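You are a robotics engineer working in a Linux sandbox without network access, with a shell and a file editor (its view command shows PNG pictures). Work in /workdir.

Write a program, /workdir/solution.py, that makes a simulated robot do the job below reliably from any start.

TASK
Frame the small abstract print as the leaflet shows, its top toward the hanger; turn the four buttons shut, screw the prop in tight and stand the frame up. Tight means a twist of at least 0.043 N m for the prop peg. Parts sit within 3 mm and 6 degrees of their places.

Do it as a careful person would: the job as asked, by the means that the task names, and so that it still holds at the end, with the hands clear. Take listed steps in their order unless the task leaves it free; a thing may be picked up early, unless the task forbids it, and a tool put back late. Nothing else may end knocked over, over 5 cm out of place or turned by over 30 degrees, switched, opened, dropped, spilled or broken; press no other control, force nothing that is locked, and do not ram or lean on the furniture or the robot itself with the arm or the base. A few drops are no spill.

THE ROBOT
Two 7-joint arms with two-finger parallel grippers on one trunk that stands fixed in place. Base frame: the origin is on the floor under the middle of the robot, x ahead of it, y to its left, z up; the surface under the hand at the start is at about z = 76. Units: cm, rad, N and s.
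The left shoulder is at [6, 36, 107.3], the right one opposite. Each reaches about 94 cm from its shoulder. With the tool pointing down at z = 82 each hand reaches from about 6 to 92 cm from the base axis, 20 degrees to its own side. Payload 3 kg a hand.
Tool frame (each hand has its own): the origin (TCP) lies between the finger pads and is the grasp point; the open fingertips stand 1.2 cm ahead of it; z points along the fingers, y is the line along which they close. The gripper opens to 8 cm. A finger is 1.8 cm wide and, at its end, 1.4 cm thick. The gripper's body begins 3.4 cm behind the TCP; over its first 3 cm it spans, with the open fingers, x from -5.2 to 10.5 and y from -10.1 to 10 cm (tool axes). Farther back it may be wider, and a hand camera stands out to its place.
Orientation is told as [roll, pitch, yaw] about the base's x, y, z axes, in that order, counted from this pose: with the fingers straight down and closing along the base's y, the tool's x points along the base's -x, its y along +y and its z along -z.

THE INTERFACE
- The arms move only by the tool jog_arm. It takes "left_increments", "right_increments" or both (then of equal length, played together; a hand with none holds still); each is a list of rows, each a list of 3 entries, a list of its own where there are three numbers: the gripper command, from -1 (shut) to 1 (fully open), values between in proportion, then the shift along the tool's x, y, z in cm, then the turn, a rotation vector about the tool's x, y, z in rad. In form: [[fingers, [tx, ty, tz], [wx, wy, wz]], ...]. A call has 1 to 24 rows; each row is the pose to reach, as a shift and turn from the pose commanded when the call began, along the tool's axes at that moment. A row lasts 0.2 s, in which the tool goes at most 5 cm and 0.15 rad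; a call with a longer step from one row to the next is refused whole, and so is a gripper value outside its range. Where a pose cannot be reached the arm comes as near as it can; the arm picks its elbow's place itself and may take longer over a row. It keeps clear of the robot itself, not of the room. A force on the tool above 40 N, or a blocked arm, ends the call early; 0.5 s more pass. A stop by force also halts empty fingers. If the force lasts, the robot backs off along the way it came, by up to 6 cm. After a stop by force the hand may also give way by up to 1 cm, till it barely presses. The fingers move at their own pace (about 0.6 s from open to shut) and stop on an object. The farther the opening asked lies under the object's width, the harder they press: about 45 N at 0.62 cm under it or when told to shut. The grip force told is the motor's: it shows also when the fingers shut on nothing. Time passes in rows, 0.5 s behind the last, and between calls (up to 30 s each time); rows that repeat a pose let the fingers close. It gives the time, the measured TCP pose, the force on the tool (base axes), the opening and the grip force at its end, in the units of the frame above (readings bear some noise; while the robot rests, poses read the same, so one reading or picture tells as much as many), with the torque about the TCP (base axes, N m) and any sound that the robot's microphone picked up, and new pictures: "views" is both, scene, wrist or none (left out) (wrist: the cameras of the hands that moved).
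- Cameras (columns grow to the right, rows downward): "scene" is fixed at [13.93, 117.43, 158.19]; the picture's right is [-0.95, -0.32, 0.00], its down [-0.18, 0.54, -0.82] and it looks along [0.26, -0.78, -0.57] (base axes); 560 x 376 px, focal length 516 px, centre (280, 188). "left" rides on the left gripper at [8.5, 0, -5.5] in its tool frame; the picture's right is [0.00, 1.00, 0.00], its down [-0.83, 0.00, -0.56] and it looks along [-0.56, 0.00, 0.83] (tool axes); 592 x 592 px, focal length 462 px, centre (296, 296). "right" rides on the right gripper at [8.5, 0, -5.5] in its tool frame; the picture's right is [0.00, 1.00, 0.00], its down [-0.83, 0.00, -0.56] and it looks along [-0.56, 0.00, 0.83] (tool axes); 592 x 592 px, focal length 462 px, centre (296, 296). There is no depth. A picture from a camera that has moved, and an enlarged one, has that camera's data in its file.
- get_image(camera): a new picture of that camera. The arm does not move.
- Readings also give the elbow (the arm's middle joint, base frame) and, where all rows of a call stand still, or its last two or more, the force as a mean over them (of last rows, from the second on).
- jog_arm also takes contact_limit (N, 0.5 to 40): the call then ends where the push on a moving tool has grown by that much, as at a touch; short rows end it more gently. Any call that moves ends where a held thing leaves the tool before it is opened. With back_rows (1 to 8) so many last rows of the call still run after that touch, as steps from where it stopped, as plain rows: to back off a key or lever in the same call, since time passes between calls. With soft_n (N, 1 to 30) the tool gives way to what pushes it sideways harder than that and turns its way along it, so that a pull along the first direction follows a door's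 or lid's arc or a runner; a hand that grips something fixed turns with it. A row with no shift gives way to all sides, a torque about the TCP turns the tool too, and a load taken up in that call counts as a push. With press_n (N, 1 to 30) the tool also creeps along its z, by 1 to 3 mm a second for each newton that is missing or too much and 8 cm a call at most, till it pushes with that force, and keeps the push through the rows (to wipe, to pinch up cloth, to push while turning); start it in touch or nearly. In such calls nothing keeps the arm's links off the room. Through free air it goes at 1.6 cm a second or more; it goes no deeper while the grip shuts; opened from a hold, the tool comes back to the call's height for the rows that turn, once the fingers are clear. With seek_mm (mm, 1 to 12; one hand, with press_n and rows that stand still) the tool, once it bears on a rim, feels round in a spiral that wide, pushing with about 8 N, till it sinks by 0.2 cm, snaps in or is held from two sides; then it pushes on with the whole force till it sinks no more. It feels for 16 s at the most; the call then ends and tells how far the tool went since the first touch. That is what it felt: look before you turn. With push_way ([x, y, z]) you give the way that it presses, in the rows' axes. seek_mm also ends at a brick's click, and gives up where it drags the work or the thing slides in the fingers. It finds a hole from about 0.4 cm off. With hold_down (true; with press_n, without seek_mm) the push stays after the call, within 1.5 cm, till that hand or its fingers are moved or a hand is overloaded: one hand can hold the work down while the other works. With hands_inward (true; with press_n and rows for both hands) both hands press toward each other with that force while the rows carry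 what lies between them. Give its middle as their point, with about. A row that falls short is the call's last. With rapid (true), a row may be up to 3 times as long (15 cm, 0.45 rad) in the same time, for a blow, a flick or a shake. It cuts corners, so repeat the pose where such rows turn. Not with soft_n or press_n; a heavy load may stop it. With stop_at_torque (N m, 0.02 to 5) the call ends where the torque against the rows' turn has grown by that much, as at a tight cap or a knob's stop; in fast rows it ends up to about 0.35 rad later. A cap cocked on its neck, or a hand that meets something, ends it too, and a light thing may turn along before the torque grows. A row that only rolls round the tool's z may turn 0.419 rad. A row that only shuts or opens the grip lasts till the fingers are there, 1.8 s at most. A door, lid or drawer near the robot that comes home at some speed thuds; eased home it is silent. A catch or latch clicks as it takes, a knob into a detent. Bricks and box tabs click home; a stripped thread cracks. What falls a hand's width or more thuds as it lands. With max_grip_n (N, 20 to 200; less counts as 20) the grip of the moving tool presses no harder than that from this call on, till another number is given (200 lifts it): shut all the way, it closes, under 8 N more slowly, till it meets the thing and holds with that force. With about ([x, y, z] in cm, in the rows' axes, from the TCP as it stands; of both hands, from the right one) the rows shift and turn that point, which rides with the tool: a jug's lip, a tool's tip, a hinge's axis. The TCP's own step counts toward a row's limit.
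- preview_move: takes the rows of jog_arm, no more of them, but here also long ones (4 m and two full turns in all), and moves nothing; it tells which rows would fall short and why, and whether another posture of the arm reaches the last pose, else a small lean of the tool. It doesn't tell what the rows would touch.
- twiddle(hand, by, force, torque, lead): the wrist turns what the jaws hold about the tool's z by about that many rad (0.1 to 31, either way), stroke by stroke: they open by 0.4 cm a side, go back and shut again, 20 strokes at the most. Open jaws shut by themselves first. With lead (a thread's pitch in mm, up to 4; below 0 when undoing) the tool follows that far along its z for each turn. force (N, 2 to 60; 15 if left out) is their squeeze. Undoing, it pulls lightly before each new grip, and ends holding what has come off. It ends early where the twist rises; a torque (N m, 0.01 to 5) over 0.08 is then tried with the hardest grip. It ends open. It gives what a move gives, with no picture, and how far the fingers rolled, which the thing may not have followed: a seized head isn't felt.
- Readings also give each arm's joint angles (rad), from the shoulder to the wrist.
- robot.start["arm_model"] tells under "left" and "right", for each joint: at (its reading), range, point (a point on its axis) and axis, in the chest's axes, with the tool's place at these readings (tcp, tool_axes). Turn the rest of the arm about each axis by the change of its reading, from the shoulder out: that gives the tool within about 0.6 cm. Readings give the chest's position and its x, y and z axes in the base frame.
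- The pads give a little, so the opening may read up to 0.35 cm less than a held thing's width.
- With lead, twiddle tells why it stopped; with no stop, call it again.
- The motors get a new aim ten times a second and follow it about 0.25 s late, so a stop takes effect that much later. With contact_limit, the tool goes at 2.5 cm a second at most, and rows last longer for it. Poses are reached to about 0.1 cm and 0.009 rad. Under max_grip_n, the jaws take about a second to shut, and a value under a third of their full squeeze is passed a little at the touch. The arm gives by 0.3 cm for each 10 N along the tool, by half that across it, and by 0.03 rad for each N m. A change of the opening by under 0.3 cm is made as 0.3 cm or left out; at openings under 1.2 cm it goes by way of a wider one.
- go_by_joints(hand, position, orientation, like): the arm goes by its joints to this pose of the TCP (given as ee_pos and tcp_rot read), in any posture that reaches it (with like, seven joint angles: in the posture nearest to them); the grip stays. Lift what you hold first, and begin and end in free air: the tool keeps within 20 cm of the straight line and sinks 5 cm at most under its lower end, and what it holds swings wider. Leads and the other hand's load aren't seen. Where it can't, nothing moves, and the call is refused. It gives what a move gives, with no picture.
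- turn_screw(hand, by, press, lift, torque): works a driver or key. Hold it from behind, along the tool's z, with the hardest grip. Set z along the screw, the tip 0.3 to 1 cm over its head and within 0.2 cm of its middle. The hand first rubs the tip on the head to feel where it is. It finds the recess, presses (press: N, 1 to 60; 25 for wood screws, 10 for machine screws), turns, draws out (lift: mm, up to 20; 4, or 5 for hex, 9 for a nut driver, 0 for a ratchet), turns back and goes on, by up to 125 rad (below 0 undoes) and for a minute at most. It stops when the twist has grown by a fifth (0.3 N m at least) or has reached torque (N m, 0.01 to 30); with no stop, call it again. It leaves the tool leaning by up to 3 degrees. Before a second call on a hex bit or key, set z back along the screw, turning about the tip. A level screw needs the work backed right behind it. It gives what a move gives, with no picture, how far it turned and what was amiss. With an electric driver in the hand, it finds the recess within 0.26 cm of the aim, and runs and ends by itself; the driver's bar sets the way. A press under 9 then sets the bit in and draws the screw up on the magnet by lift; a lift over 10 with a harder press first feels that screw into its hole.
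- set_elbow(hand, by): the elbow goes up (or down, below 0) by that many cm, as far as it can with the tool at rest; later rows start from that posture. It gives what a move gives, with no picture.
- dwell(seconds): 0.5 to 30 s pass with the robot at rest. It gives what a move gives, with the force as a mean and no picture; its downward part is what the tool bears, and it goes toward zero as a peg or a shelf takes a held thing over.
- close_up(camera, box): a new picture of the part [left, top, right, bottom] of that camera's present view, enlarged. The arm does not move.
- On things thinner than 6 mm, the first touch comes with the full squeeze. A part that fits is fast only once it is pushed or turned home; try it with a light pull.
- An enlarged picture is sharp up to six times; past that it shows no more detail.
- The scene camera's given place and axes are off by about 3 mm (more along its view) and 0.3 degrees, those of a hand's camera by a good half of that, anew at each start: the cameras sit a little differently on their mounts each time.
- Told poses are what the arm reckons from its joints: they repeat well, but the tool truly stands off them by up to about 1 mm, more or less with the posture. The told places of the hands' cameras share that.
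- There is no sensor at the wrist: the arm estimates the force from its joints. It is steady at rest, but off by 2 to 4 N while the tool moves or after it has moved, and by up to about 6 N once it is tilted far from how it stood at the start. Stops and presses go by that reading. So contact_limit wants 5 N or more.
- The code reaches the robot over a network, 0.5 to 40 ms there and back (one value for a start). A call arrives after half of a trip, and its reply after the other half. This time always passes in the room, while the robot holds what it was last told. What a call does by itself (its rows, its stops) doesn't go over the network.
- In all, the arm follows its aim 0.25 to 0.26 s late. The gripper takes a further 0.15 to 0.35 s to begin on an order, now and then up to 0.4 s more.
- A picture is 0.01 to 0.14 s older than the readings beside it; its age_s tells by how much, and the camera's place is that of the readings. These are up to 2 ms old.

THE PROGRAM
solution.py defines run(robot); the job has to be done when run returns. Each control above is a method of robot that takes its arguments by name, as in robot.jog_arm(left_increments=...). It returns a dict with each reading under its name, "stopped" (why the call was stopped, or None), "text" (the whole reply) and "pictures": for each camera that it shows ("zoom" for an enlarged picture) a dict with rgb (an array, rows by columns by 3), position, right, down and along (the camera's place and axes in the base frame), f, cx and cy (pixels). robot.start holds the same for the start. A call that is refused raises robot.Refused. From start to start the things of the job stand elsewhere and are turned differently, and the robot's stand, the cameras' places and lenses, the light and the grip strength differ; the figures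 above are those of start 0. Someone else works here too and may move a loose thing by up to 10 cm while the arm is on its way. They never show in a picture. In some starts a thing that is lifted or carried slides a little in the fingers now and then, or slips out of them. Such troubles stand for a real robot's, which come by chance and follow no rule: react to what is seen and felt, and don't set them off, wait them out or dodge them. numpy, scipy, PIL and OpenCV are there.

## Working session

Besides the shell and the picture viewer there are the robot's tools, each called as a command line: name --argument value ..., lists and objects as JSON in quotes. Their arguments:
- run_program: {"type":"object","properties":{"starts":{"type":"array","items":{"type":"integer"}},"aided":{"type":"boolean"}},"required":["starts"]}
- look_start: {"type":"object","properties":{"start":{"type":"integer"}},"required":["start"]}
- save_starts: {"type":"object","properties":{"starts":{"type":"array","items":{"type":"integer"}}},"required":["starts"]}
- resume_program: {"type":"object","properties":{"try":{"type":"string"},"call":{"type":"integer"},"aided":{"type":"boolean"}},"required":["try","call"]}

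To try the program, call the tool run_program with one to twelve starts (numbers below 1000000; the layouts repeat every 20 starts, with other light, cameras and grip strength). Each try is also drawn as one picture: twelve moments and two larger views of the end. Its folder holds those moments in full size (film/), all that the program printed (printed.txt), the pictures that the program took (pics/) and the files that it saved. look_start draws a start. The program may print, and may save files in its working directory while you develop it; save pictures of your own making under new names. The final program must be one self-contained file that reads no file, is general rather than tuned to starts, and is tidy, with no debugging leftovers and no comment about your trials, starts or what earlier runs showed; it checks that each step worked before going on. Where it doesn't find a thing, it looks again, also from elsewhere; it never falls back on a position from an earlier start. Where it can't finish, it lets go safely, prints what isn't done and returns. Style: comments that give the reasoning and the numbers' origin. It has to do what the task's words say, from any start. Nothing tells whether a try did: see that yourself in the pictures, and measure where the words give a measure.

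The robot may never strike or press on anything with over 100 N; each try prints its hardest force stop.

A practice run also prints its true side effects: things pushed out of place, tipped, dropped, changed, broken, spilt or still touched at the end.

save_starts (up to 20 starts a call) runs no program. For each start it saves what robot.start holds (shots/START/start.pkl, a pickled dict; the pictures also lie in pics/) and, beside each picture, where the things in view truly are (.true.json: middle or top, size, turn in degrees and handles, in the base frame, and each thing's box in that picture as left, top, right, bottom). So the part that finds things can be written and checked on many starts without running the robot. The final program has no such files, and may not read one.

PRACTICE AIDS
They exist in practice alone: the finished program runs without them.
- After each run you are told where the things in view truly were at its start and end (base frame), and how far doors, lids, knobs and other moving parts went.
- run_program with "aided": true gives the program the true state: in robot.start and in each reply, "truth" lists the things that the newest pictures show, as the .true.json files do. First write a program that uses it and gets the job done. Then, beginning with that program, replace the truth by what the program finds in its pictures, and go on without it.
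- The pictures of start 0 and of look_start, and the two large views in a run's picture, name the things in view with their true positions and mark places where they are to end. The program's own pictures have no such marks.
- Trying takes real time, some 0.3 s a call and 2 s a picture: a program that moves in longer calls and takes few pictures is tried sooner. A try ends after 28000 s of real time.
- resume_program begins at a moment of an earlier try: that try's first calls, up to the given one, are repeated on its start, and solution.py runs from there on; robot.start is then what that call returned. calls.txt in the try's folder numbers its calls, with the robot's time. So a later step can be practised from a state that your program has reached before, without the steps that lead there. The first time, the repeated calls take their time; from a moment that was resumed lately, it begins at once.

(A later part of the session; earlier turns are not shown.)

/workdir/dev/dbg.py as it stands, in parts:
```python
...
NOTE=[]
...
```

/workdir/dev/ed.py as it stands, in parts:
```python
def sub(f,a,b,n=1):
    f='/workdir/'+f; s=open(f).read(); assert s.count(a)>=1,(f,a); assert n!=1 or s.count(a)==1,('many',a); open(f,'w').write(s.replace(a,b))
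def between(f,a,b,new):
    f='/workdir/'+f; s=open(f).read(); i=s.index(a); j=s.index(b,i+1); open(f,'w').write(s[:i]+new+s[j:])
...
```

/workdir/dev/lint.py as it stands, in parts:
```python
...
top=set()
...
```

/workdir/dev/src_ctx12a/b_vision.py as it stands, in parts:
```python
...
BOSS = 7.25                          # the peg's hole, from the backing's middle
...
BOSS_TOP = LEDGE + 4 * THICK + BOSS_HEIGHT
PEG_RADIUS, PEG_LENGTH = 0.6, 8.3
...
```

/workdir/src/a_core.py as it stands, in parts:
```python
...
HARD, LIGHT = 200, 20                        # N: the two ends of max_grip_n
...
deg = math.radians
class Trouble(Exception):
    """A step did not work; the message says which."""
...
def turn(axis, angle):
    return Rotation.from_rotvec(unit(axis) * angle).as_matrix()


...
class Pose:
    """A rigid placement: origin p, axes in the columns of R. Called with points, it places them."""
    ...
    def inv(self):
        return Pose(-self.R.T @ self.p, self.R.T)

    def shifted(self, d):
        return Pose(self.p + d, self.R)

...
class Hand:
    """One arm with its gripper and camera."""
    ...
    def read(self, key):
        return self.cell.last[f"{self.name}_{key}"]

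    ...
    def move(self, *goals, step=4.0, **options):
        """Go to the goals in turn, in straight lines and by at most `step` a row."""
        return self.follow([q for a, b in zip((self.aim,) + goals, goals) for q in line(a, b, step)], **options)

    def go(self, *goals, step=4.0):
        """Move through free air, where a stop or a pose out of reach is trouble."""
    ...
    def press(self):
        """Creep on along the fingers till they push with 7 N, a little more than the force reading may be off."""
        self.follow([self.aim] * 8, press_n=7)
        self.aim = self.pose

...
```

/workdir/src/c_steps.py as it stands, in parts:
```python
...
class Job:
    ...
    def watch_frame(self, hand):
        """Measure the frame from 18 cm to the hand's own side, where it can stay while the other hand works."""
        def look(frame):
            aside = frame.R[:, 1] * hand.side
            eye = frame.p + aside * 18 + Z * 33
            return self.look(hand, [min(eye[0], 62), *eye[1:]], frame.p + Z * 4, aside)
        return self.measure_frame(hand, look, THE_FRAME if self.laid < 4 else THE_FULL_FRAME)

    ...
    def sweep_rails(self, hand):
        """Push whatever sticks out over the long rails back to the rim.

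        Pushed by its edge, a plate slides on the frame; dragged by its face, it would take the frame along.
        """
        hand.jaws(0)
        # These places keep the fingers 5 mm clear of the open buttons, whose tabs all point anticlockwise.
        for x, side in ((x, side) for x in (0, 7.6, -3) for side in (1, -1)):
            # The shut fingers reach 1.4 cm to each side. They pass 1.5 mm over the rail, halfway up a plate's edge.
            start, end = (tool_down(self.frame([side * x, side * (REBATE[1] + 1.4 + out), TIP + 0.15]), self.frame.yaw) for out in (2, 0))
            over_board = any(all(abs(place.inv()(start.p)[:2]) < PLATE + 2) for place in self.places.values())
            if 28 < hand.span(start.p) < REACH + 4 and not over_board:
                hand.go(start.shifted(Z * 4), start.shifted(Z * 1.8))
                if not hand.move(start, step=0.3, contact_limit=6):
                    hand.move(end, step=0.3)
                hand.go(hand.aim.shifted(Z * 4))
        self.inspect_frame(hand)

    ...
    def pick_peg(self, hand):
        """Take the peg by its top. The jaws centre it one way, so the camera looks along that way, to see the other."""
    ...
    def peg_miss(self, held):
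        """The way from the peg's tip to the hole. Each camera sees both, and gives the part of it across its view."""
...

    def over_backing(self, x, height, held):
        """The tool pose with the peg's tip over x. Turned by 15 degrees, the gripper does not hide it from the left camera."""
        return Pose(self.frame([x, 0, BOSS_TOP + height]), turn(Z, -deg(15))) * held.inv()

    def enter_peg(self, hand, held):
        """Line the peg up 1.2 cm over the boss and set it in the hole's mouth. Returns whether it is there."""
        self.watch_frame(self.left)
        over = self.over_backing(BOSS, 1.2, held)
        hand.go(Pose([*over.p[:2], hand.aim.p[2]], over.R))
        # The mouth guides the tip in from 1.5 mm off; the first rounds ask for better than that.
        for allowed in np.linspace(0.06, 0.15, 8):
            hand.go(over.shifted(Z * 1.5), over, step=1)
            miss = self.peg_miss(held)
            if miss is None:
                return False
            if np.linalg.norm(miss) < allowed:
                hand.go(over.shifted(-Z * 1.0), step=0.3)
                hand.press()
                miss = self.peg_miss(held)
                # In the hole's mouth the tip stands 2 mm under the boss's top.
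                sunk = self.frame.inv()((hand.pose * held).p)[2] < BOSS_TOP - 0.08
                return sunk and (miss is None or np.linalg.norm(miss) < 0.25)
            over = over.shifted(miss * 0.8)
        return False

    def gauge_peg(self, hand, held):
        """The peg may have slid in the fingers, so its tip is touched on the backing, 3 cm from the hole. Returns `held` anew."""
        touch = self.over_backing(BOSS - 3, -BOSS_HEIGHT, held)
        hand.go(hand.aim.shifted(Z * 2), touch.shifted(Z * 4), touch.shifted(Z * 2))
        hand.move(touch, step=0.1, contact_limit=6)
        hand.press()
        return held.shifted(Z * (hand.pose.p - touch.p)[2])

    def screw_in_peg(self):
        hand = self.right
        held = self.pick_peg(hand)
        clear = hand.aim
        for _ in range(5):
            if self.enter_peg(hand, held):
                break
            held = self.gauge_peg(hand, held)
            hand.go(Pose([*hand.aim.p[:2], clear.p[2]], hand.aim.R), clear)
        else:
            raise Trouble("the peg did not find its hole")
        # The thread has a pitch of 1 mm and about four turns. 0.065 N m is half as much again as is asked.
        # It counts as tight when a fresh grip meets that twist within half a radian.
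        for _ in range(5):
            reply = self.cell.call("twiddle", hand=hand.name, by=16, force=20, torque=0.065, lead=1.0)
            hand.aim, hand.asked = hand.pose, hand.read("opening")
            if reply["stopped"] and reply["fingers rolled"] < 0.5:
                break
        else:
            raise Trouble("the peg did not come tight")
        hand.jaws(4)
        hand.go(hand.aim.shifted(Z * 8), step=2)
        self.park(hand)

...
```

```bash
cd /workdir; cat src/b_vision.py; cat dev/b.sh dev/drop2.py dev/ed.py
```

```text
# ---------------------------------------------------------------- the parts
# Their sizes were measured in close pictures and by touch. A part's x runs along its length toward the
# picture's bottom (away from the hanger), and its origin is the middle of its upper face as it lies.
TABLE = 76.0
FRAME = np.array([10.55, 8.0])       # half sizes, as are the next three
REBATE = np.array([9.0, 6.45])
PLATE = np.array([8.9, 6.35])        # pane, mount, print and backing alike
WINDOW = np.array([6.95, 4.62])
THICK = 0.3
FRAME_DEPTH = 2.2
LEDGE = -1.25                        # the rebate's floor, from the frame's back
CORNER = np.array([*FRAME, -FRAME_DEPTH])   # the front corner at the bottom left, as the frame lies
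BUTTON = np.array([5.25, 7.2])       # the four pivots, from the frame's middle
TAB = 1.3                            # from a button's pivot to the middle of its tab
BOSS = 7.25                          # the peg's hole, from the backing's middle
BOSS_RADIUS, BOSS_HEIGHT = 1.1, 1.0
BOSS_TOP = LEDGE + 4 * THICK + BOSS_HEIGHT
PEG_RADIUS, PEG_LENGTH = 0.6, 8.3
PEG_TOP = 8.6                        # of the peg screwed home, over the frame's back

# The plates wait in pairs on two boards, each plate across two rails.
ON_RAILS = TABLE + 2.6 + THICK       # a plate's upper face
RAIL_END = 5.0                       # the rails end this far to both sides of a plate's middle
PAIR = 16.0                          # between the two plates of a board
PEG_PLACE = np.array([12.8, 8, 0])   # the block with the peg, from the backing
PEG_FOOT = TABLE + 0.6

# ---------------------------------------------------------------- finding them in pictures
# An edge is sought as a step of one tint from outside to inside. Most parts are bluer than the wood
# around them, and the backing is yellower; shadows hardly change either.
COOL = np.array([-1.0, 0.0, 1.0])
YELLOW = np.array([0.0, 1.5, -1.5])
BRIGHT = np.ones(3) / 3 ** 0.5
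ANY = np.zeros(3)

GRAIN = 0.3   # px: so well a clear piece of edge is found
SWELL = 0.5   # px: by about so much a camera's blur shifts all of a part's edges outward or inward

# Spreads: how far a part may be off in its three shifts and three turns. A tiny one holds that freedom fast.
FLAT = np.array([5, 5, 1e-3, 1e-5, 1e-5, 1])            # it lies flat at a known height
LOOSE = np.array([5, 5, 0.3, 0.005, 0.005, 1])          # the same, seen by a camera that is not calibrated
ROUND = np.array([5, 5, 1e-3, 1e-5, 1e-5, 1e-5])        # flat, and its turn does not show
PINCHED = np.array([5, 5, 0.1, 0.01, 0.01, 1])          # between the pads a plate slides, but hardly tips
LEANING = np.array([5, 5, 1e-3, 0.03, 0.05, 1e-5])      # the peg stands loosely in its block
GRIPPED = np.array([0.2, 0.2, 1e-3, 0.03, 0.03, 1e-5])  # the peg between the pads


class View:
    """A hand camera's picture with the camera's place."""

    def __init__(self, picture, mount_error):
        self.rgb = picture["rgb"].astype(np.float32)
        self.f, self.centre = picture["f"], np.array([picture["cx"], picture["cy"]])
        self.told = Pose(picture["position"], np.array([picture[k] for k in ("right", "down", "along")]).T)
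        self.camera = self.told * mount_error

    def project(self, points, camera=None):
        q = (camera or self.camera).inv()(points)
        return self.centre + self.f * q[..., :2] / np.maximum(q[..., 2:], 1e-3)

    def sample(self, pixels):
        """Colours at the pixels; NaN outside the picture. OpenCV counts from the first pixel's middle."""
        grid = (pixels - 0.5).astype(np.float32).reshape(-1, pixels.shape[-2], 2)
        colours = cv2.remap(self.rgb, grid, None, cv2.INTER_LINEAR, borderValue=[np.nan] * 3)
        return colours.reshape(pixels.shape[:-1] + (3,))

    def colour(self, pose, middle, half):
        """The mean colour of a rectangle on a part's face."""
        ticks = np.linspace(-1, 1, 9)
        spots = np.stack(np.meshgrid(ticks * half[0], ticks * half[1], [0]), -1)[:, :, 0] + middle
        return self.sample(self.project(pose(spots))).mean((0, 1))

    def coolness(self, pose, middle, half):
        colour = self.colour(pose, middle, half)
        return colour @ COOL / colour.sum()


# A model tells, for an eye in the part's own axes, the pieces of edge that show: (middle, half run, normal, tint).
def sides(half):
    """For each side of a rectangle: its middle, its outward normal and half its run."""
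    for axis in (0, 1):
        for sign in (1, -1):
            out = np.eye(3)[axis] * sign
            yield out * half[axis], out, np.eye(3)[1 - axis] * half[1 - axis]


def pieces(middle, out, run, tint):
    """An edge cut into pieces of about 2 cm, less 0.5 cm at each corner, so that a hidden stretch spoils only its own."""
    length = np.linalg.norm(run) - 0.5
    n = max(2, round(length))
    return [(middle + unit(run) * length * (2 * i + 1 - n) / n, unit(run) * length / n, out, tint) for i in range(n)]


def outline(half, eye, tint, hole=False):
    """The edges of a plate that show against the background: where a side face shows, its far edge."""
    edges = []
    for middle, out, run in sides(half):
        out = -out if hole else out
        face_shows = (eye - middle) @ out > 0
        lower = face_shows == (eye[2] > 0)
        edges += pieces(middle - Z * THICK * lower, out, run, tint)
    return edges


def cool_edges(eye):
    return outline(PLATE, eye, COOL)


def plain_edges(eye):
    return outline(PLATE, eye, ANY)


def mount_edges(eye):
    return outline(PLATE, eye, BRIGHT) + outline(WINDOW, eye, COOL, hole=True)


def backing_edges(eye):
    """Its upper face's outline, less the end that the hand hides and the 4 cm beside the hanger, which is yellower still."""
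    edges = [piece for middle, out, run in sides(PLATE) if out[0] < 1 for piece in pieces(middle, out, run, YELLOW)]
    return [edge for edge in edges if np.linalg.norm(edge[0] + X * PLATE[0]) > 2]


def full_frame_edges(eye):
    """The outer edge of the frame's back: lighter than a side face, bluer than the table."""
    return [piece for middle, out, run in sides(FRAME)
            for piece in pieces(middle, out, run, BRIGHT if (eye - middle) @ out > 0 else COOL)]


def frame_edges(eye):
    """The same, with the rebate's rim where its wall shows."""
    walls = [(middle, -out, run) for middle, out, run in sides(REBATE) if (eye - middle) @ out < 0]
    return full_frame_edges(eye) + [piece for wall in walls for piece in pieces(*wall, BRIGHT)]


def flank_edges(eye):
    """The front and back edges of the frame's side faces that show."""
    faces = [(middle, run) for middle, out, run in sides(FRAME) if (eye - middle) @ out > 0]
    return [piece for middle, run in faces for z, out in ((0, Z), (-FRAME_DEPTH, -Z))
            for piece in pieces(middle + Z * z, out, run, COOL)]


def shank_edges(eye):
    """The two sides of the dark peg's lower half, which the fingers leave free. Its origin is the tip of its thread."""
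    across = unit(np.cross(Z, eye))
    return [piece for out in (across, -across) for piece in pieces(out * PEG_RADIUS + Z * 2.8, out, Z * 2.3, -BRIGHT)]


def peg_edges(eye):
    """The sides and the round top of the peg where it sticks out of its block."""
    across, ball = unit(np.cross(Z, eye)), Z * (PEG_LENGTH - PEG_RADIUS)
    up = unit(np.cross(eye - ball, across))
    edges = [piece for out in (across, -across) for piece in pieces(out * PEG_RADIUS + Z * 5.3, out, Z * 2.8, -BRIGHT)]
    for a in np.linspace(-1, 1, 5):
        out, run = up * math.cos(a) + across * math.sin(a), across * math.cos(a) - up * math.sin(a)
        edges.append((ball + out * PEG_RADIUS, run * 0.08, out, -BRIGHT))
    return edges


def boss_edges(eye):
    """The dark boss's outline: its top's rim on the far side, its foot on the near one."""
    outs = [turn(Z, a) @ X for a in np.arange(16) * math.pi / 8]
    return [(out * BOSS_RADIUS - Z * BOSS_HEIGHT * (out @ eye > 0), np.cross(Z, out) * 0.12, out, -BRIGHT) for out in outs]


# flank: how far a side face may seem to stick out; turn: how far round the search goes.
Part = namedtuple("Part", "name edges half tint flank turn")
THE_FRAME = Part("frame", frame_edges, FRAME, COOL, 1.2, deg(90))
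THE_FULL_FRAME = THE_FRAME._replace(edges=full_frame_edges)
THE_PANE = Part("pane", cool_edges, PLATE, COOL, 0, deg(30))
THE_MOUNT = Part("window mount", mount_edges, PLATE, COOL, 0, deg(30))
THE_PRINT = Part("print", cool_edges, PLATE, COOL, 0, deg(30))
THE_BACKING = Part("backing", plain_edges, PLATE, YELLOW, 0, deg(30))


class Edges:
    """A part's edges as one view should show them, and the picture's answer up to `reach` px across each piece."""

    STEP = 0.5   # px between samples across an edge

    def __init__(self, view, model, pose, reach):
        self.view = view
        middle, run, out, tint = map(np.array, zip(*model(pose.inv()(view.camera.p))))
        self.points, self.out = middle, out
        self.pixels = view.project(pose(middle))
        spots = view.project(pose(middle[:, None] + run[:, None] * np.linspace(-0.9, 0.9, 14)[:, None]))
        way = spots[:, -1] - spots[:, 0]
        normal = way[:, ::-1] * [1, -1] / np.linalg.norm(way, axis=1, keepdims=True)
        self.normal = normal * np.sign(np.sum(normal * (view.project(pose(middle + out * 0.1)) - self.pixels), 1))[:, None]
        self.offsets = np.arange(-reach, reach + 0.01, self.STEP)
        # The step is taken over 2 px, the width of a blurred edge, and as a share of the brightness there.
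        across = np.arange(-reach - 1, reach + 1.01, self.STEP)
        profile = view.sample(spots[:, :, None] + self.normal[:, None, None] * across[:, None]).mean(1)
        step = (profile[:, :-4] - profile[:, 4:]) / (np.nan_to_num(profile).mean((1, 2))[:, None, None] + 20)
        tinted = np.maximum(np.sum(step * tint[:, None], 2), 0)
        self.answer = np.nan_to_num(np.where(tint.any(1)[:, None], tinted, np.linalg.norm(step, axis=2)))

    def shift(self, pose, camera=None):
        """How far each piece has moved across itself, in px, with the part at this pose."""
        return np.sum((self.view.project(pose(self.points), camera) - self.pixels) * self.normal, 1)

    def peaks(self):
        """Where each piece's strongest answer lies (the top of a parabola), and a weight that is 0 without a clear edge."""
        rows, k = np.arange(len(self.answer)), np.argmax(self.answer[:, 1:-1], 1) + 1
        a, b, c = (self.answer[rows, k + i] for i in (-1, 0, 1))
        clear = (b >= a) & (b >= c) & (b > 0.025)    # grain gives about 0.01, a good edge 0.08 and more
        where = self.offsets[k] + self.STEP * (a - c) / np.minimum(2 * (a - 2 * b + c), -1e-9)
        return np.where(clear, where, 0), clear * np.minimum(b / 0.08, 1)


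def sweep(view, model, pose, shift, angle):
    """The best pose on a grid of shifts and turns in the part's own plane."""
    scale = view.f / np.linalg.norm(view.camera.p - pose.p)
    edges = Edges(view, model, pose, math.ceil(scale * (shift + 10 * angle)) + 2)    # a corner is about 10 cm out
    slope = np.array([edges.shift(pose * in_plane(*d)) for d in np.eye(3) * 0.01]) / 0.01
    s, a = np.linspace(-shift, shift, 31), np.linspace(-angle, angle, 25)
    grid = np.stack(np.meshgrid(s, s, a), -1).reshape(-1, 3)
    index = np.clip(np.rint((grid @ slope - edges.offsets[0]) / edges.STEP).astype(int), 0, len(edges.offsets) - 1)
    # The root keeps one strong edge from outvoting several faint ones.
    score = np.sqrt(edges.answer)[np.arange(len(edges.answer)), index].sum(1)
    return pose * in_plane(*grid[np.argmax(score)])


def fit(view, model, pose, shift=1.0, angle=deg(4), spread=FLAT, pivot=np.zeros(3)):
    """Fit the model's edges to the picture, from within shift and angle of the pose. The spreads count at the pivot.

    Returns the pose and, for each side (the ends first), the share of its pieces that lie within 1 px of an edge.
    """
    while shift > 0.25:    # about 3 px, from where least squares can take over
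        pose = sweep(view, model, pose, shift, angle)
        shift, angle = shift / 3, angle / 3
    v = np.zeros(7)        # the six freedoms and the swell, each in units of its spread

    def moved(v):
        return pose * Pose(pivot) * nudge(v[:6] * spread) * Pose(-pivot)
    for reach in (3, 2.5, 2.5):
        edges = Edges(view, model, moved(v), reach)
        where, weight = edges.peaks()

        def misfit(v):
            return edges.shift(moved(v)) + v[6] * SWELL - where
        v = least_squares(lambda v: np.r_[misfit(v) * weight / GRAIN, v], v, loss="soft_l1").x
    hit = (weight > 0) & (np.abs(misfit(v)) < 1)
    side = np.argmax(edges.out @ np.array([X, -X, Y, -Y]).T, 1)
    return moved(v), np.array([hit[side == k].mean() for k in np.unique(side)])


def fit_loosely(view, model, pose):
    """A fit for a camera that is not yet calibrated: things may seem up to 1 cm nearer or farther than they are."""
    fits = [fit(view, model, pose.shifted(Z * dz), spread=LOOSE) for dz in (0, 0.6, -0.6)]
    return max(fits, key=lambda found: found[1].sum())


def sound(hits):
    """A true fit has nearly all pieces on edges, but one side may be hidden; a false one has under half."""
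    return np.sort(hits)[1:].mean() >= 0.75 and np.sort(hits)[1] >= 0.55


def still_there(view, frame):
    """Whether a piece of an end and of a long side of the frame, half hidden under a hand, show where they should."""
    pose, hits = fit(view, full_frame_edges, frame, 0)
    return hits.reshape(2, 2).max(1).min() > 0.2 and close(pose, frame, 0.2, deg(1.5))


def search(view, part, around, reach):
    """The part's rough pose within reach of `around`: where each half of each side differs from what lies outside it."""
    cell, margin = 0.25, 56    # the margin, 14 cm, holds the largest part and the strips outside it
    n = round(reach / cell)
    ticks = np.arange(-n - margin, n + margin + 1) * cell
    grid = np.stack(np.meshgrid(ticks, ticks, [0], indexing="ij"), -1)[:, :, 0]
    best = (-np.inf, around)
    for yaw in np.arange(-part.turn, part.turn + 0.01, deg(3)):
        pose = around * in_plane(0, 0, yaw)
        colours = view.sample(view.project(pose(grid)))
        shade = np.nan_to_num(colours @ part.tint / (colours.sum(2) + 30)).astype(np.float32)
        steps = []
        for middle, out, run in sides(part.half):
            # Strips 0.75 cm wide and 0.6 cm from the edge fit on the frame's 1.55 cm rails and the mount's border.
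            mean = cv2.blur(shade, np.rint(np.abs(out * 0.75 + run * 0.8) / cell).astype(int)[1::-1].tolist())
            for at in (middle - run / 2, middle + run / 2):
                (a, b, _), (c, d, _) = (np.rint((at + out * w) / cell).astype(int) + margin for w in (-0.6, part.flank + 0.6))
                steps.append(mean[a:a + 2 * n + 1, b:b + 2 * n + 1] - mean[c:c + 2 * n + 1, d:d + 2 * n + 1])
        # The weakest of the eight steps counts extra, so that a corner of some larger sheet does not win.
        score = np.sqrt(np.maximum(steps, 0)).mean(0) + np.sqrt(np.maximum(np.min(steps, 0), 0))
        i, j = np.unravel_index(np.argmax(score), score.shape)
        if score[i, j] > best[0]:
            best = score[i, j], pose * in_plane((i - n) * cell, (j - n) * cell, 0)
    return best[1]


def find_peg(view, around, reach):
    """The peg's pose within reach of `around`, and the share of its edges that show.

    It is first sought as a line that is darker than what lies to both sides of it and beyond its top.
    """
    ticks = np.arange(-reach, reach + 0.01, 0.2)
    axes = around + np.stack(np.meshgrid(ticks, ticks, np.linspace(2.8, 8, 9)), -1).reshape(-1, 9, 3)
    across = unit(np.cross(Z, view.camera.p - around))
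    onward = unit(np.cross(view.camera.p - around, across))
    left, middle, right, beyond = (view.sample(view.project(axes + d)).sum(2) + 30 for d in (-across, 0, across, onward * 0.8))
    darker = np.nan_to_num(1 - np.c_[middle / np.minimum(left, right), np.repeat(middle[:, -1:] / beyond[:, -1:], 3, 1)])
    waist = axes[np.argmax(np.sqrt(np.maximum(darker, 0)).mean(1)), 4]
    # Its hole lets it lean by some 5 degrees.
    guesses = [Pose(waist, turn(Y, deg(lean))) * Pose(Z * (around[2] - waist[2])) for lean in (0, -4, 4)]
    fits = [fit(view, peg_edges, guess, 0.5, 0, LEANING) for guess in guesses]
    return max(((pose, hits.mean()) for pose, hits in fits), key=lambda found: found[1])


def best_supported(view, model, poses):
    """Of the poses, the one whose edges show best within 4 px, and the share of its pieces that do."""
    peaks = [Edges(view, model, pose, 4).peaks() for pose in poses]
    shares = [np.mean(weight * (1 - np.abs(where) / 12)) for where, weight in peaks]
    return poses[np.argmax(shares)], max(shares)


def check_arrow(view, picture):
    """The dark arrow on the print's back has the barbs of its head 2.5 cm from the middle, toward the top."""
    top, bottom = (view.colour(picture, [x, 1.5, 0], [0.3, 0.3]).sum() for x in (-2.5, 2.5))
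    if top > 0.8 * bottom:
        raise Trouble("the arrow on the print does not point to the hanger")


def fit_mount(views, frame):
    """How the camera sits on its mount, from views of the frame all round. Returns that and the frame's pose."""
    seen = [Edges(view, frame_edges, fit_loosely(view, frame_edges, frame)[0], 2) for view in views]
    peaks = [edges.peaks() for edges in seen]
    # The mount is told to about 1.5 mm (more along the view) and 0.2 degrees, each pose of the arm to about 0.3 mm.
    spread = np.r_[0.15, 0.15, 0.35, [deg(0.2)] * 3]
    arm_spread = np.repeat([0.03, deg(0.03)], 3)

    def misfit(v):
        """v holds the mount's error (6), the frame's place (3), the swell (1) and the arm's error at each view (6)."""
        mount, pose = nudge(v[:6] * spread), frame * in_plane(*v[6:9])
        parts = [v[:6], v[9:]]
        for edges, (where, weight), arm in zip(seen, peaks, v[10:].reshape(-1, 6) * arm_spread):
            parts.append((edges.shift(pose, edges.view.told * mount * nudge(arm)) + v[9] * SWELL - where) * weight / GRAIN)
        return np.concatenate(parts)

    v = least_squares(misfit, np.zeros(10 + 6 * len(views)), loss="soft_l1").x
    return nudge(v[:6] * spread), frame * in_plane(*v[6:9])
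#!/bin/sh
# usage: b.sh [extra dev file]   (dev build);  b.sh final
cd /workdir
if [ "$1" = final ]; then cat src/*.py > solution.py
elif [ -n "$1" ]; then cat src/*.py dev/dbg.py dev/$1.py > solution.py
else cat src/*.py dev/dbg.py > solution.py; fi
python3 -m py_compile solution.py

# ---- dev: let each plate slide out over the frame, a little off; stop after the backing
RNG=[None]
def _drop(self,hand,model,place,held):
    if RNG[0] is None: RNG[0]=np.random.default_rng(int(abs(self.cell.robot.start['right_ee_pos'][0])*100)+SEED)
    g=RNG[0]; pinched=self.laid in(0,2)
    d=in_plane(g.normal()*0.15,g.normal()*(0.3 if pinched else 0.7),deg(g.normal()*0.7)); h=g.uniform(0.3,4.5)
    p=(self.frame*d*self.frame.inv()*place).shifted(Z*h)
    hand.go(p*held.inv()); hand.jaws(1.3 if pinched else 3); self.cell.rest(); hand.jaws(0); self.cell.rest()
    NOTE.append('\n|drop%d h%.1f'%(self.laid,h))
    if hand.loaded: hand.jaws(1.5); hand.move(hand.aim.shifted(-hand.aim.R[:,2]*2),step=4); hand.jaws(0); self.cell.rest()
    hand.check_load()
SEED=0
Job.line_up=_drop
SEED=1
_take0=Hand.take
def _sh(self,grip,width,limit,force=HARD):
    if width==2*PEG_RADIUS and self.name=='right': grip=grip.shifted(-grip.R[:,2]*0.7); NOTE.append('|shallow')
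    return _take0(self,grip,width,limit,force)
Hand.take=_sh
def sub(f,a,b,n=1):
    f='/workdir/'+f; s=open(f).read(); assert s.count(a)>=1,(f,a); assert n!=1 or s.count(a)==1,('many',a); open(f,'w').write(s.replace(a,b))
def between(f,a,b,new):
    f='/workdir/'+f; s=open(f).read(); i=s.index(a); j=s.index(b,i+1); open(f,'w').write(s[:i]+new+s[j:])
A,B,C='src/a_core.py','src/b_vision.py','src/c_steps.py'
```

```bash
cd /workdir; cp -r src dev/src_ctx13a; python3 - <<'E'
exec(open('/workdir/dev/ed.py').read())
sub(C,'''                hand.go(start.shifted(Z * 4), start.shifted(Z * 1.8))
                if not hand.move(start, step=0.3, contact_limit=6):
                    hand.move(end, step=0.3)
                hand.go(hand.aim.shifted(Z * 4))
''','''                if not (hand.move(start.shifted(Z * 4), start.shifted(Z * 1.8)) or hand.move(start, step=0.3, contact_limit=6)):
                    hand.move(end, step=0.3)
                hand.move(hand.aim.shifted(Z * 4))
''')
between(C,'    def over_backing(','        # The thread has a pitch','''    def enter_peg(self, hand, held):
        """Line the peg up 1.2 cm over the boss and set it in the hole's mouth. Returns whether it is there."""
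        self.watch_frame(self.left)
        # Turned by 15 degrees, the gripper does not hide the peg from the left camera.
        over = Pose(self.frame([BOSS, 0, BOSS_TOP + 1.2]), turn(Z, -deg(15))) * held.inv()
        hand.go(Pose([*over.p[:2], hand.aim.p[2]], over.R))
        # The mouth guides the tip in from 1.5 mm off; the first rounds ask for better than that.
        for allowed in np.linspace(0.06, 0.15, 8):
            hand.go(over.shifted(Z * 1.5), over, step=1)
            miss = self.peg_miss(held)
            if miss is None:
                return False
            if np.linalg.norm(miss) < allowed:
                hand.go(over.shifted(-Z * 1.0), step=0.3)
                hand.press()
                # In the mouth the tip stands 2 mm under the boss's top. That goes by the hand's height, and the
                # peg may have slid in the fingers, so a tip that is seen right on the hole counts as well.
                sunk = self.frame.inv()((hand.pose * held).p)[2] < BOSS_TOP - 0.08
                miss = self.peg_miss(held)
                return sunk if miss is None else np.linalg.norm(miss) < (0.25 if sunk else 0.1)
            over = over.shifted(miss * 0.8)
        return False

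    def screw_in_peg(self):
        hand = self.right
        held = self.pick_peg(hand)
        clear = hand.aim
        for _ in range(5):
            if self.enter_peg(hand, held):
                break
            hand.go(Pose([*hand.aim.p[:2], clear.p[2]], hand.aim.R), step=0.5)
            hand.go(clear)
        else:
            raise Trouble("the peg did not find its hole")
''')
E
cat > dev/shpeg.py <<'E'

_take0=Hand.take
def _sh(self,grip,width,limit,force=HARD):
    if width==2*PEG_RADIUS and self.name=='right': grip=grip.shifted(-grip.R[:,2]*0.7); NOTE.append('|shallow')
    return _take0(self,grip,width,limit,force)
Hand.take=_sh
E
cat dev/dbg.py | head -80; dev/b.sh drop2; python3 dev/lint.py
```

```text
# ---- dev only
import pickle, sys, traceback
np.set_printoptions(precision=2,suppress=True,linewidth=200)
TRUTH={}; LOG=open('log.txt','w',buffering=1); NC=[0]; QMAX={}
def log(*a): print(*a,file=LOG)
SHORT={'small photo frame':'frame','small pane':'pane','window mount':'mount','small abstract print':'print','small backing board':'backing','prop peg':'peg','pane board':'paneB','print board':'printB'}
_call=Cell.call
def _logged(self,name,**k):
    try: o=_call(self,name,**k)
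    except Exception as e:
        log('   REFUSED',name,e); NOTE.append('REFUSED'); raise
    NC[0]+=1
    for l in o['text'].split('\n'):
        if any(w in l.lower() for w in ('sound','heard','thud','click','crack')): log('   ',l); NOTE.append('[%d %s]'%(NC[0],l[:60]))
    for t in o.get('truth',None) or []:
        old=TRUTH.get(t['name']); TRUTH[t['name']]=t
        if t['name'] in SHORT and (old is None or np.abs(np.subtract(old['centre'],t['centre'])).max()>0.15 or abs(old['yaw']-t['yaw'])>1):
            log('      T',SHORT[t['name']],t['centre'],t['yaw'],t['tilt'],t['foot_top_z'])
    f=sys._getframe(1); names=[]
    while f and len(names)<3:
        n=f.f_code.co_name
        if n not in('follow','move','go','take','jaws','_fl','w','look','picture','<lambda>','swing','run','_run'): names.append(n)
        if n=='run': break
        f=f.f_back
    h=k.get('hand') or k.get('camera') or ('left' if 'left_increments' in k else 'right')
    if name=='dwell': pass
    elif name in('get_image','close_up'): log(NC[0],'pic',h,'<'.join(names))
    else:
        r=lambda key:o[h+'_'+key]
        log(NC[0],h[0],name[:3],'<'.join(names[:2]),np.array(r('ee_pos')),'F',np.array(r('ft_force')),'w',r('opening'),'q',np.round(r('joint angles'),1).tolist(),o.get('stopped') or '')
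    if name=='twiddle': log('   ',[l for l in o['text'].split('\n') if not l.startswith(('left_','right_','chest','clock','picture'))])
    if o.get('stopped') and not set(names)&{'feel','screw_in_peg','enter_peg','trial','sweep_rails','gauge_peg','deepen'}: print(NC[0],'STOP',names[:2],o['stopped'][:80])
    return o
Cell.call=_logged
_follow=Hand.follow
def _fl(self,poses,*a,**k):
    r=_follow(self,poses,*a,**k)
    if r=='out of reach':
        t=self.cell.last['text']; m=[l for l in t.split('\n') if 'reach' in l or 'short' in l][:1]
        print(NC[0],'SHORT',self.name,poses[-1].p.round(1),self.pose.p.round(1),str(m)[55:200]); log('   SHORT',m)
    return r
Hand.follow=_fl
_fit=fit
def spy(owner,name,show):
    f=getattr(owner,name) if owner else globals()[name]
    def w(*a,**k):
        r=f(*a,**k); show(r,*a); return r
    setattr(owner,name,w) if owner else globals().__setitem__(name,w)
def ps(p): return '%s %.2f'%(p.p,math.degrees(p.yaw))
spy(None,'fit',lambda r,v,m,g,*a: log('    fit',m.__name__,ps(r[0]),'d',(g.inv()*r[0]).p,np.degrees(rotvec((g.inv()*r[0]).R)),r[1]))
spy(None,'best_supported',lambda r,*a: (log('    sup',ps(r[0]),r[1]),NOTE.append('tilt %.0f/%.2f'%(math.degrees(math.acos(r[0].R[2,2])),r[1]))))
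NOTE=[]
spy(Job,'feel',lambda r,*a: (log('    feel %.2f'%r),NOTE.append('%.2f'%r)))
spy(Job,'peg_miss',lambda r,*a: (log('    pegmiss',r),NOTE.append('pm%.2f'%np.linalg.norm(r) if r is not None else 'pmNONE')))
spy(Job,'draw',lambda r,s,h,p,w: NOTE.append('draw(%.1f %.1f)'%(w[0],w[1])))
spy(Job,'pinch_up',lambda r,*a: NOTE.append('pinch%.2f'%a[3]+('' if r else ' FAILED')))
spy(Job,'in_hand',lambda r,s,h,m,held,*a: NOTE.append('ih(%.1f %.1f)'%tuple((held.inv()*r[0]).p[:2])) if np.abs((held.inv()*r[0]).p[:2]).max()>0.3 else None)
def _st(r,view,frame):
    p,h=_fit(view,full_frame_edges,frame,0); d=frame.inv()*p; log('    still',r,h,d.p,'%.2f'%math.degrees(d.yaw))
    if not r: NOTE.append('MOVED')
spy(None,'still_there',_st)
def _lu(r,self,hand,m,place,held):
    if r is None: NOTE.append('NOLINEUP'); return
    d=(held.inv()*r); NOTE.append('slid(%.2f %.2f %.1f)'%(d.p[0],d.p[1],math.degrees(d.yaw)) if np.abs(d.p[:2]).max()>0.2 or abs(d.yaw)>0.015 else '')
spy(Job,'line_up',_lu)
spy(Job,'turn_button',lambda r,self,*a: NOTE.append('b%.0f'%math.degrees(self.frame.yaw)))
_run=run
def run(robot):
    try: _run(robot)
    except Exception: print(traceback.format_exc()[-900:])
    print(' '.join(NOTE))
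def rel(name):
    t=TRUTH.get(name); f=TRUTH.get('small photo frame')
    if not(t and f): return '?'
    d=level(*f['centre'][:2],78.05,wrap(deg(f['yaw']-90),math.pi)).inv()(t['centre'])
    return 'T(%.1f %.1f %.1f y%.0f t%.0f)'%(*d,math.degrees(wrap(deg(t['yaw']-f['yaw']),math.pi)),t['tilt'])
PL=['small pane','window mount','small abstract print','small backing board']
WR=[]
unused QMAX
unused pickle
local unused backing_edges {'eye'}
local unused _lu {'hand', 'place', 'm'}
local unused _drop {'model'}
self calls not methods: {'frame'}
lines 1508 longest 202
```

run_program --starts '[5,149]' --aided true

```text
start 5: the program crashed; ended at 0 s after 0 calls; force stops 0; side effects: none; picture: runs/094_start5/film.png
truly, at the start (base frame, cm): small photo frame middle [53.0, 20.0, 77.1], turned 90.0 degrees; small pane middle [46.0, 53.1, 78.7], turned -92.0 degrees; window mount middle [45.5, 37.1, 78.7], turned -92.0 degrees; small abstract print middle [46.3, 2.5, 78.7], turned -88.0 degrees; small backing board middle [47.0, -13.5, 79.2], turned 92.0 degrees; prop peg middle [59.3, -5.1, 80.7], turned -87.0 degrees; upper right turn button middle [46.5, 27.2, 78.6], turned to 0.0 degrees (shut 0.0, open 180.0); print board middle [49.1, -5.4, 77.6], turned -88.0 degrees; lower right turn button middle [57.0, 27.2, 78.6], turned to 0.0 degrees (shut 0.0, open 180.0); upper left turn button middle [48.5, 12.8, 78.6], turned to 0.0 degrees (shut 0.0, open 180.0); pane board middle [45.8, 45.1, 77.3], turned -92.0 degrees; lower left turn button middle [59.0, 12.8, 78.6], turned to 0.0 degrees (shut 0.0, open 180.0); checked cloth middle [69.9, -18.2, 76.6], its own corners [[76.4, -22.8, 76.5], [78.1, -25.6, 76.3], [78.7, -25.0, 76.1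], [70.2, -17.1, 77.0]], 26% lying open; spray bottle trigger middle [62.4, 63.6, 98.5], turned to -0.0 degrees (shut 0.0, open 20.0); left table drawer middle [54.7, 34.0, 67.1], slid to 0.0 (shut 0.0, open 34.0); spray bottle middle [63.0, 60.0, 89.5], turned -80.0 degrees
truly, at the end (base frame, cm): small photo frame middle [53.0, 20.0, 77.1], turned 90.0 degrees; small pane middle [46.0, 53.1, 78.7], turned -92.0 degrees; window mount middle [45.5, 37.1, 78.7], turned -92.0 degrees; small abstract print middle [46.3, 2.5, 78.7], turned -88.0 degrees; small backing board middle [47.0, -13.5, 79.2], turned 92.0 degrees; prop peg middle [59.3, -5.1, 80.7], turned -87.0 degrees; upper right turn button middle [46.5, 27.2, 78.6], turned to 0.0 degrees (shut 0.0, open 180.0); print board middle [49.1, -5.4, 77.6], turned -88.0 degrees; lower right turn button middle [57.0, 27.2, 78.6], turned to 0.0 degrees (shut 0.0, open 180.0); upper left turn button middle [48.5, 12.8, 78.6], turned to 0.0 degrees (shut 0.0, open 180.0); pane board middle [45.8, 45.1, 77.3], turned -92.0 degrees; lower left turn button middle [59.0, 12.8, 78.6], turned to 0.0 degrees (shut 0.0, open 180.0); checked cloth middle [69.9, -18.2, 76.6], its own corners [[76.4, -22.8, 76.5], [78.1, -25.6, 76.3], [78.7, -25.0, 76.1], [70.2, -17.1, 77.0]], 26% lying open; spray bottle trigger middle [62.4, 63.6, 98.5], turned to -0.0 degrees (shut 0.0, open 20.0); left table drawer middle [54.7, 34.0, 67.1], slid to 0.0 (shut 0.0, open 34.0); spray bottle middle [63.0, 60.0, 89.5], turned -80.0 degrees
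truly, parts that move: upper right turn button turns from 0 (shut) to 180 (open) degrees: 0 at the start, 0 to 0 on the way, 0 at the end; lower right turn button turns from 0 (shut) to 180 (open) degrees: 0 at the start, 0 to 0 on the way, 0 at the end; upper left turn button turns from 0 (shut) to 180 (open) degrees: 0 at the start, 0 to 0 on the way, 0 at the end; lower left turn button turns from 0 (shut) to 180 (open) degrees: 0 at the start, 0 to 0 on the way, 0 at the end; spray bottle trigger turns from 0 (shut) to 20 (open) degrees: -0 at the start, -0 to -0 on the way, -0 at the end; left table drawer slides from 0 (shut) to 340 (open) mm: 0 at the start, 0 to 0 on the way, 0 at the end
Traceback (most recent call last):
  File "solution.py", line 1488, in <module>
    spy(Job,'gauge_peg',lambda r,s,h,held: NOTE.append('gauge%+.2f'%(r.p-held.p)[2]))
    ~~~^^^^^^^^^^^^^^^^^^^^^^^^^^^^^^^^^^^^^^^^^^^^^^^^^^^^^^^^^^^^^^^^^^^^^^^^^^^^^^
  File "solution.py", line 1447, in spy
    f=getattr(owner,name) if owner else globals()[name]
      ~~~~~~~^^^^^^^^^^^^
AttributeError: type object 'Job' has no attribute 'gauge_peg'

start 149: the program crashed; ended at 0 s after 0 calls; force stops 0; side effects: none; picture: runs/094_start149/film.png
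truly, at the start (base frame, cm): small photo frame middle [74.2, 5.7, 77.1], turned 87.0 degrees; small pane middle [66.0, 40.4, 78.7], turned -85.0 degrees; window mount middle [67.3, 24.5, 78.7], turned -85.0 degrees; small abstract print middle [66.5, -13.5, 78.7], turned -87.0 degrees; small backing board middle [67.4, -29.4, 79.2], turned 93.0 degrees; prop peg middle [79.6, -20.8, 80.7], turned -87.0 degrees; pane board middle [66.7, 32.5, 77.3], turned -85.0 degrees; spray bottle trigger middle [82.4, 48.6, 98.5], turned to -0.0 degrees (shut 0.0, open 20.0); upper right turn button middle [68.0, 13.2, 78.6], turned to 0.0 degrees (shut 0.0, open 180.0); spray bottle middle [83.0, 45.0, 89.5], turned -80.0 degrees; print board middle [69.4, -21.3, 77.6], turned -87.0 degrees; lower right turn button middle [78.5, 12.7, 78.6], turned to 0.0 degrees (shut 0.0, open 180.0); dry-wipe marker middle [87.6, 34.6, 76.9], turned -108.0 degrees; upper left turn button middle [69.3, -1.3, 78.6], turned to 0.0 degrees (shut 0.0, open 180.0); left table drawer middle [74.7, 19.0, 67.1], slid to 0.0 (shut 0.0, open 34.0); marker cap middle [92.5, 33.0, 76.9], turned -108.0 degrees
truly, at the end (base frame, cm): small photo frame middle [74.2, 5.7, 77.1], turned 87.0 degrees; small pane middle [66.0, 40.4, 78.7], turned -85.0 degrees; window mount middle [67.3, 24.5, 78.7], turned -85.0 degrees; small abstract print middle [66.5, -13.5, 78.7], turned -87.0 degrees; small backing board middle [67.4, -29.4, 79.2], turned 93.0 degrees; prop peg middle [79.6, -20.8, 80.7], turned -87.0 degrees; pane board middle [66.7, 32.5, 77.3], turned -85.0 degrees; spray bottle trigger middle [82.4, 48.6, 98.5], turned to -0.0 degrees (shut 0.0, open 20.0); upper right turn button middle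 [68.0, 13.2, 78.6], turned to 0.0 degrees (shut 0.0, open 180.0); spray bottle middle [83.0, 45.0, 89.5], turned -80.0 degrees; print board middle [69.4, -21.3, 77.6], turned -87.0 degrees; lower right turn button middle [78.5, 12.7, 78.6], turned to 0.0 degrees (shut 0.0, open 180.0); dry-wipe marker middle [87.6, 34.6, 76.9], turned -108.0 degrees; upper left turn button middle [69.3, -1.3, 78.6], turned to 0.0 degrees (shut 0.0, open 180.0); left table drawer middle [74.7, 19.0, 67.1], slid to 0.0 (shut 0.0, open 34.0); marker cap middle [92.5, 33.0, 76.9], turned -108.0 degrees
truly, parts that move: spray bottle trigger turns from 0 (shut) to 20 (open) degrees: -0 at the start, -0 to -0 on the way, -0 at the end; upper right turn button turns from 0 (shut) to 180 (open) degrees: 0 at the start, 0 to 0 on the way, 0 at the end; lower right turn button turns from 0 (shut) to 180 (open) degrees: 0 at the start, 0 to 0 on the way, 0 at the end; upper left turn button turns from 0 (shut) to 180 (open) degrees: 0 at the start, 0 to 0 on the way, 0 at the end; left table drawer slides from 0 (shut) to 340 (open) mm: 0 at the start, 0 to 0 on the way, 0 at the end
Traceback (most recent call last):
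  File "solution.py", line 1488, in <module>
    spy(Job,'gauge_peg',lambda r,s,h,held: NOTE.append('gauge%+.2f'%(r.p-held.p)[2]))
    ~~~^^^^^^^^^^^^^^^^^^^^^^^^^^^^^^^^^^^^^^^^^^^^^^^^^^^^^^^^^^^^^^^^^^^^^^^^^^^^^^
  File "solution.py", line 1447, in spy
    f=getattr(owner,name) if owner else globals()[name]
      ~~~~~~~^^^^^^^^^^^^
AttributeError: type object 'Job' has no attribute 'gauge_peg'
```

```bash
cd /workdir; sed -i "/spy(Job,'gauge_peg'/d" dev/dbg.py; dev/b.sh drop2; python3 -c "import runpy; runpy.run_path('solution.py'); print('ok')"; rm -f log.txt
```

```text
ok
```

run_program --starts '[5,149]' --aided true

```text
start 5: the program ran to its end; ended at 397 s after 266 calls; force stops 0; side effects: none; picture: runs/095_start5/film.png
truly, at the start (base frame, cm): small photo frame middle [53.0, 20.0, 77.1], turned 90.0 degrees; small pane middle [46.0, 53.1, 78.7], turned -92.0 degrees; window mount middle [45.5, 37.1, 78.7], turned -92.0 degrees; small abstract print middle [46.3, 2.5, 78.7], turned -88.0 degrees; small backing board middle [47.0, -13.5, 79.2], turned 92.0 degrees; prop peg middle [59.3, -5.1, 80.7], turned -87.0 degrees; upper right turn button middle [46.5, 27.2, 78.6], turned to 0.0 degrees (shut 0.0, open 180.0); print board middle [49.1, -5.4, 77.6], turned -88.0 degrees; lower right turn button middle [57.0, 27.2, 78.6], turned to 0.0 degrees (shut 0.0, open 180.0); upper left turn button middle [48.5, 12.8, 78.6], turned to 0.0 degrees (shut 0.0, open 180.0); pane board middle [45.8, 45.1, 77.3], turned -92.0 degrees; lower left turn button middle [59.0, 12.8, 78.6], turned to 0.0 degrees (shut 0.0, open 180.0); checked cloth middle [69.9, -18.2, 76.6], its own corners [[76.4, -22.8, 76.5], [78.1,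 -25.6, 76.3], [78.7, -25.0, 76.1], [70.2, -17.1, 77.0]], 26% lying open; spray bottle trigger middle [62.4, 63.6, 98.5], turned to -0.0 degrees (shut 0.0, open 20.0); left table drawer middle [54.7, 34.0, 67.1], slid to 0.0 (shut 0.0, open 34.0); spray bottle middle [63.0, 60.0, 89.5], turned -80.0 degrees
truly, at the end (base frame, cm): small photo frame middle [56.6, 18.4, 77.1], turned 87.0 degrees; small pane middle [56.1, 21.2, 78.8], turned -114.0 degrees; window mount middle [45.5, 37.1, 78.7], turned -92.0 degrees; small abstract print middle [46.2, 2.1, 78.7], turned -88.0 degrees; small backing board middle [46.8, -13.8, 79.2], turned 92.0 degrees; prop peg middle [59.1, -5.6, 80.7], turned -88.0 degrees; spray bottle trigger middle [62.4, 63.6, 98.5], turned to -0.0 degrees (shut 0.0, open 20.0); pane board middle [45.8, 45.1, 77.3], turned -92.0 degrees; spray bottle middle [63.0, 60.0, 89.5], turned -80.0 degrees
truly, parts that move: upper right turn button turns from 0 (shut) to 180 (open) degrees: 0 at the start, 0 to 0 on the way, 0 at the end; lower right turn button turns from 0 (shut) to 180 (open) degrees: 0 at the start, 0 to 0 on the way, 0 at the end; upper left turn button turns from 0 (shut) to 180 (open) degrees: 0 at the start, 0 to 0 on the way, 0 at the end; lower left turn button turns from 0 (shut) to 180 (open) degrees: 0 at the start, 0 to 0 on the way, 0 at the end; spray bottle trigger turns from 0 (shut) to 20 (open) degrees: -0 at the start, -0 to -0 on the way, -0 at the end; left table drawer slides from 0 (shut) to 340 (open) mm: 0 at the start, 0 to 0 on the way, 0 at the end; right table drawer slides from 0 (shut) to 340 (open) mm: 0 at the start, 0 to 0 on the way, 0 at the end
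28 SHORT right [ 55.3  20.1 103.9] [ 49.5  19.9 110.2]  can: row 4 (row 4: the arm is stretched; short by 1.0 cm and 0.017 rad)']
Stopped: the pane does not lie flat in the frame. Not done: the pane, the window mount, the print, the backing, the buttons, the peg, standing the frame up.
draw(0.0 0.7) pinch1.42 deep3.5 
|drop0 h4.3 T(0.0 4.1 0.7 y0 t15) >T(-0.4 3.9 1.0 y-5 t18) 1.88 2.19 1.89 2.22 T(-0.3 3.6 1.0 y-5 t18) >T(-0.6 3.5 0.8 y-20 t15) 1.94 2.18 T(-0.6 3.4 0.8 y-20 t15) >T(-0.9 3.0 0.8 y-21 t15) 1.99 2.13 T(-0.8 2.9 0.9 y-20 t10) >T(-0.8 2.8 0.9 y-21 t10) 2.06 2.16 T(-0.7 2.7 0.8 y-21 t10) >T(-0.7 2.8 0.8 y-21 t10) 2.06 2.16

start 149: the program ran to its end; ended at 1136 s after 592 calls; force stops 0; side effects: none; picture: runs/095_start149/film.png
truly, at the start (base frame, cm): small photo frame middle [74.2, 5.7, 77.1], turned 87.0 degrees; small pane middle [66.0, 40.4, 78.7], turned -85.0 degrees; window mount middle [67.3, 24.5, 78.7], turned -85.0 degrees; small abstract print middle [66.5, -13.5, 78.7], turned -87.0 degrees; small backing board middle [67.4, -29.4, 79.2], turned 93.0 degrees; prop peg middle [79.6, -20.8, 80.7], turned -87.0 degrees; pane board middle [66.7, 32.5, 77.3], turned -85.0 degrees; spray bottle trigger middle [82.4, 48.6, 98.5], turned to -0.0 degrees (shut 0.0, open 20.0); upper right turn button middle [68.0, 13.2, 78.6], turned to 0.0 degrees (shut 0.0, open 180.0); spray bottle middle [83.0, 45.0, 89.5], turned -80.0 degrees; print board middle [69.4, -21.3, 77.6], turned -87.0 degrees; lower right turn button middle [78.5, 12.7, 78.6], turned to 0.0 degrees (shut 0.0, open 180.0); dry-wipe marker middle [87.6, 34.6, 76.9], turned -108.0 degrees; upper left turn button middle [69.3, -1.3, 78.6], turned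 to 0.0 degrees (shut 0.0, open 180.0); left table drawer middle [74.7, 19.0, 67.1], slid to 0.0 (shut 0.0, open 34.0); marker cap middle [92.5, 33.0, 76.9], turned -108.0 degrees
truly, at the end (base frame, cm): small photo frame middle [75.8, 1.7, 86.3], turned 90.0 degrees; small pane middle [75.8, 1.8, 86.2], turned -90.0 degrees; window mount middle [76.1, 1.8, 86.1], turned -90.0 degrees; small abstract print middle [76.3, 1.8, 86.0], turned -90.0 degrees; small backing board middle [77.1, 1.7, 85.9], turned 90.0 degrees; prop peg middle [78.8, 1.7, 77.7], turned -86.0 degrees
truly, parts that move: spray bottle trigger turns from 0 (shut) to 20 (open) degrees: -0 at the start, -0 to -0 on the way, -0 at the end; upper right turn button turns from 0 (shut) to 180 (open) degrees: 0 at the start, 0 to 91.4 on the way, 91.4 at the end; lower right turn button turns from 0 (shut) to 180 (open) degrees: 0 at the start, 0 to 92.2 on the way, 92.2 at the end; upper left turn button turns from 0 (shut) to 180 (open) degrees: 0 at the start, 0 to 89.9 on the way, 89.9 at the end; left table drawer slides from 0 (shut) to 340 (open) mm: 0 at the start, 0 to 0 on the way, 0 at the end; lower left turn button turns from 0 (shut) to 180 (open) degrees: 0 at the start, 0 to 89.8 on the way, 89.8 at the end; right table drawer slides from 0 (shut) to 340 (open) mm: 0 at the start, 0 to 0 on the way, 0 at the end
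31 SHORT right [ 72.8  14.8 102.9] [ 68.6  11.8 104.3]  can: row 8 (row 8: the arm is stretched; short by 0.9 cm and 0.07 rad)']
286 SHORT left [ 78.4   8.1 106. ] [ 78.1   8.2 104. ] can: row 12 (row 12: the arm is stretched; short by 2.0 cm and 0.0 rad)']
The print is framed and the frame stands.
draw(-0.1 0.7) draw(-0.0 0.4) pinch1.41 deep3.5 
|drop0 h1.9 T(0.1 1.1 0.2 y0 t11) >T(0.1 1.1 0.2 y0 t11) 2.33 2.31 2.31 2.32 T(0.1 0.9 0.2 y0 t11) >T(0.1 0.9 0.2 y0 t11) 2.28 2.30 T(0.1 0.9 0.2 y0 t11) >T(0.1 0.9 0.2 y0 t11) 2.26 2.28 T(0.1 0.6 -0.1 y0 t7) >T(0.1 0.6 -0.1 y0 t7) 1.17 1.17 T(-0.1 0.1 -1.0 y0 t0) >T(-0.1 0.1 -1.0 y0 t0) -0.03 -0.03 
|drop1 h1.5 T(0.2 0.2 0.2 y-1 t0) >T(0.2 0.0 -0.1 y0 t3) 0.36 0.18 -0.08 -0.06 draw(-1.3 0.6) pinch1.38 deep3.5 
|drop2 h4.3 T(-0.0 0.6 0.0 y1 t176) >T(-0.0 0.1 -0.0 y0 t177) 0.45 0.52 -0.07 -0.10 
|drop3 h1.1 T(0.1 1.2 1.2 y-1 t7) >T(-0.0 0.1 0.5 y0 t0) 0.02 0.01 b-1 b1 b3 b2 |shallow pm0.41 pm0.03 pm0.01 tilt 38/0.91 tilt 109/0.70
```

```bash
cd /workdir; dev/b.sh final; python3 dev/lint.py; python3 -c "import runpy; runpy.run_path('solution.py'); print('ok')"; md5sum solution.py; grep -n -i -E "start [0-9]|trial|earlier run|debug|practice|layout" solution.py; awk 'length>135{print FILENAME": "FNR": "length}' solution.py
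```

```text
local unused backing_edges {'eye'}
self calls not methods: {'frame'}
lines 1400 longest 138
ok
0a013c5f53e239bb415d2896bd69546b  solution.py
solution.py: 1047: 138
```

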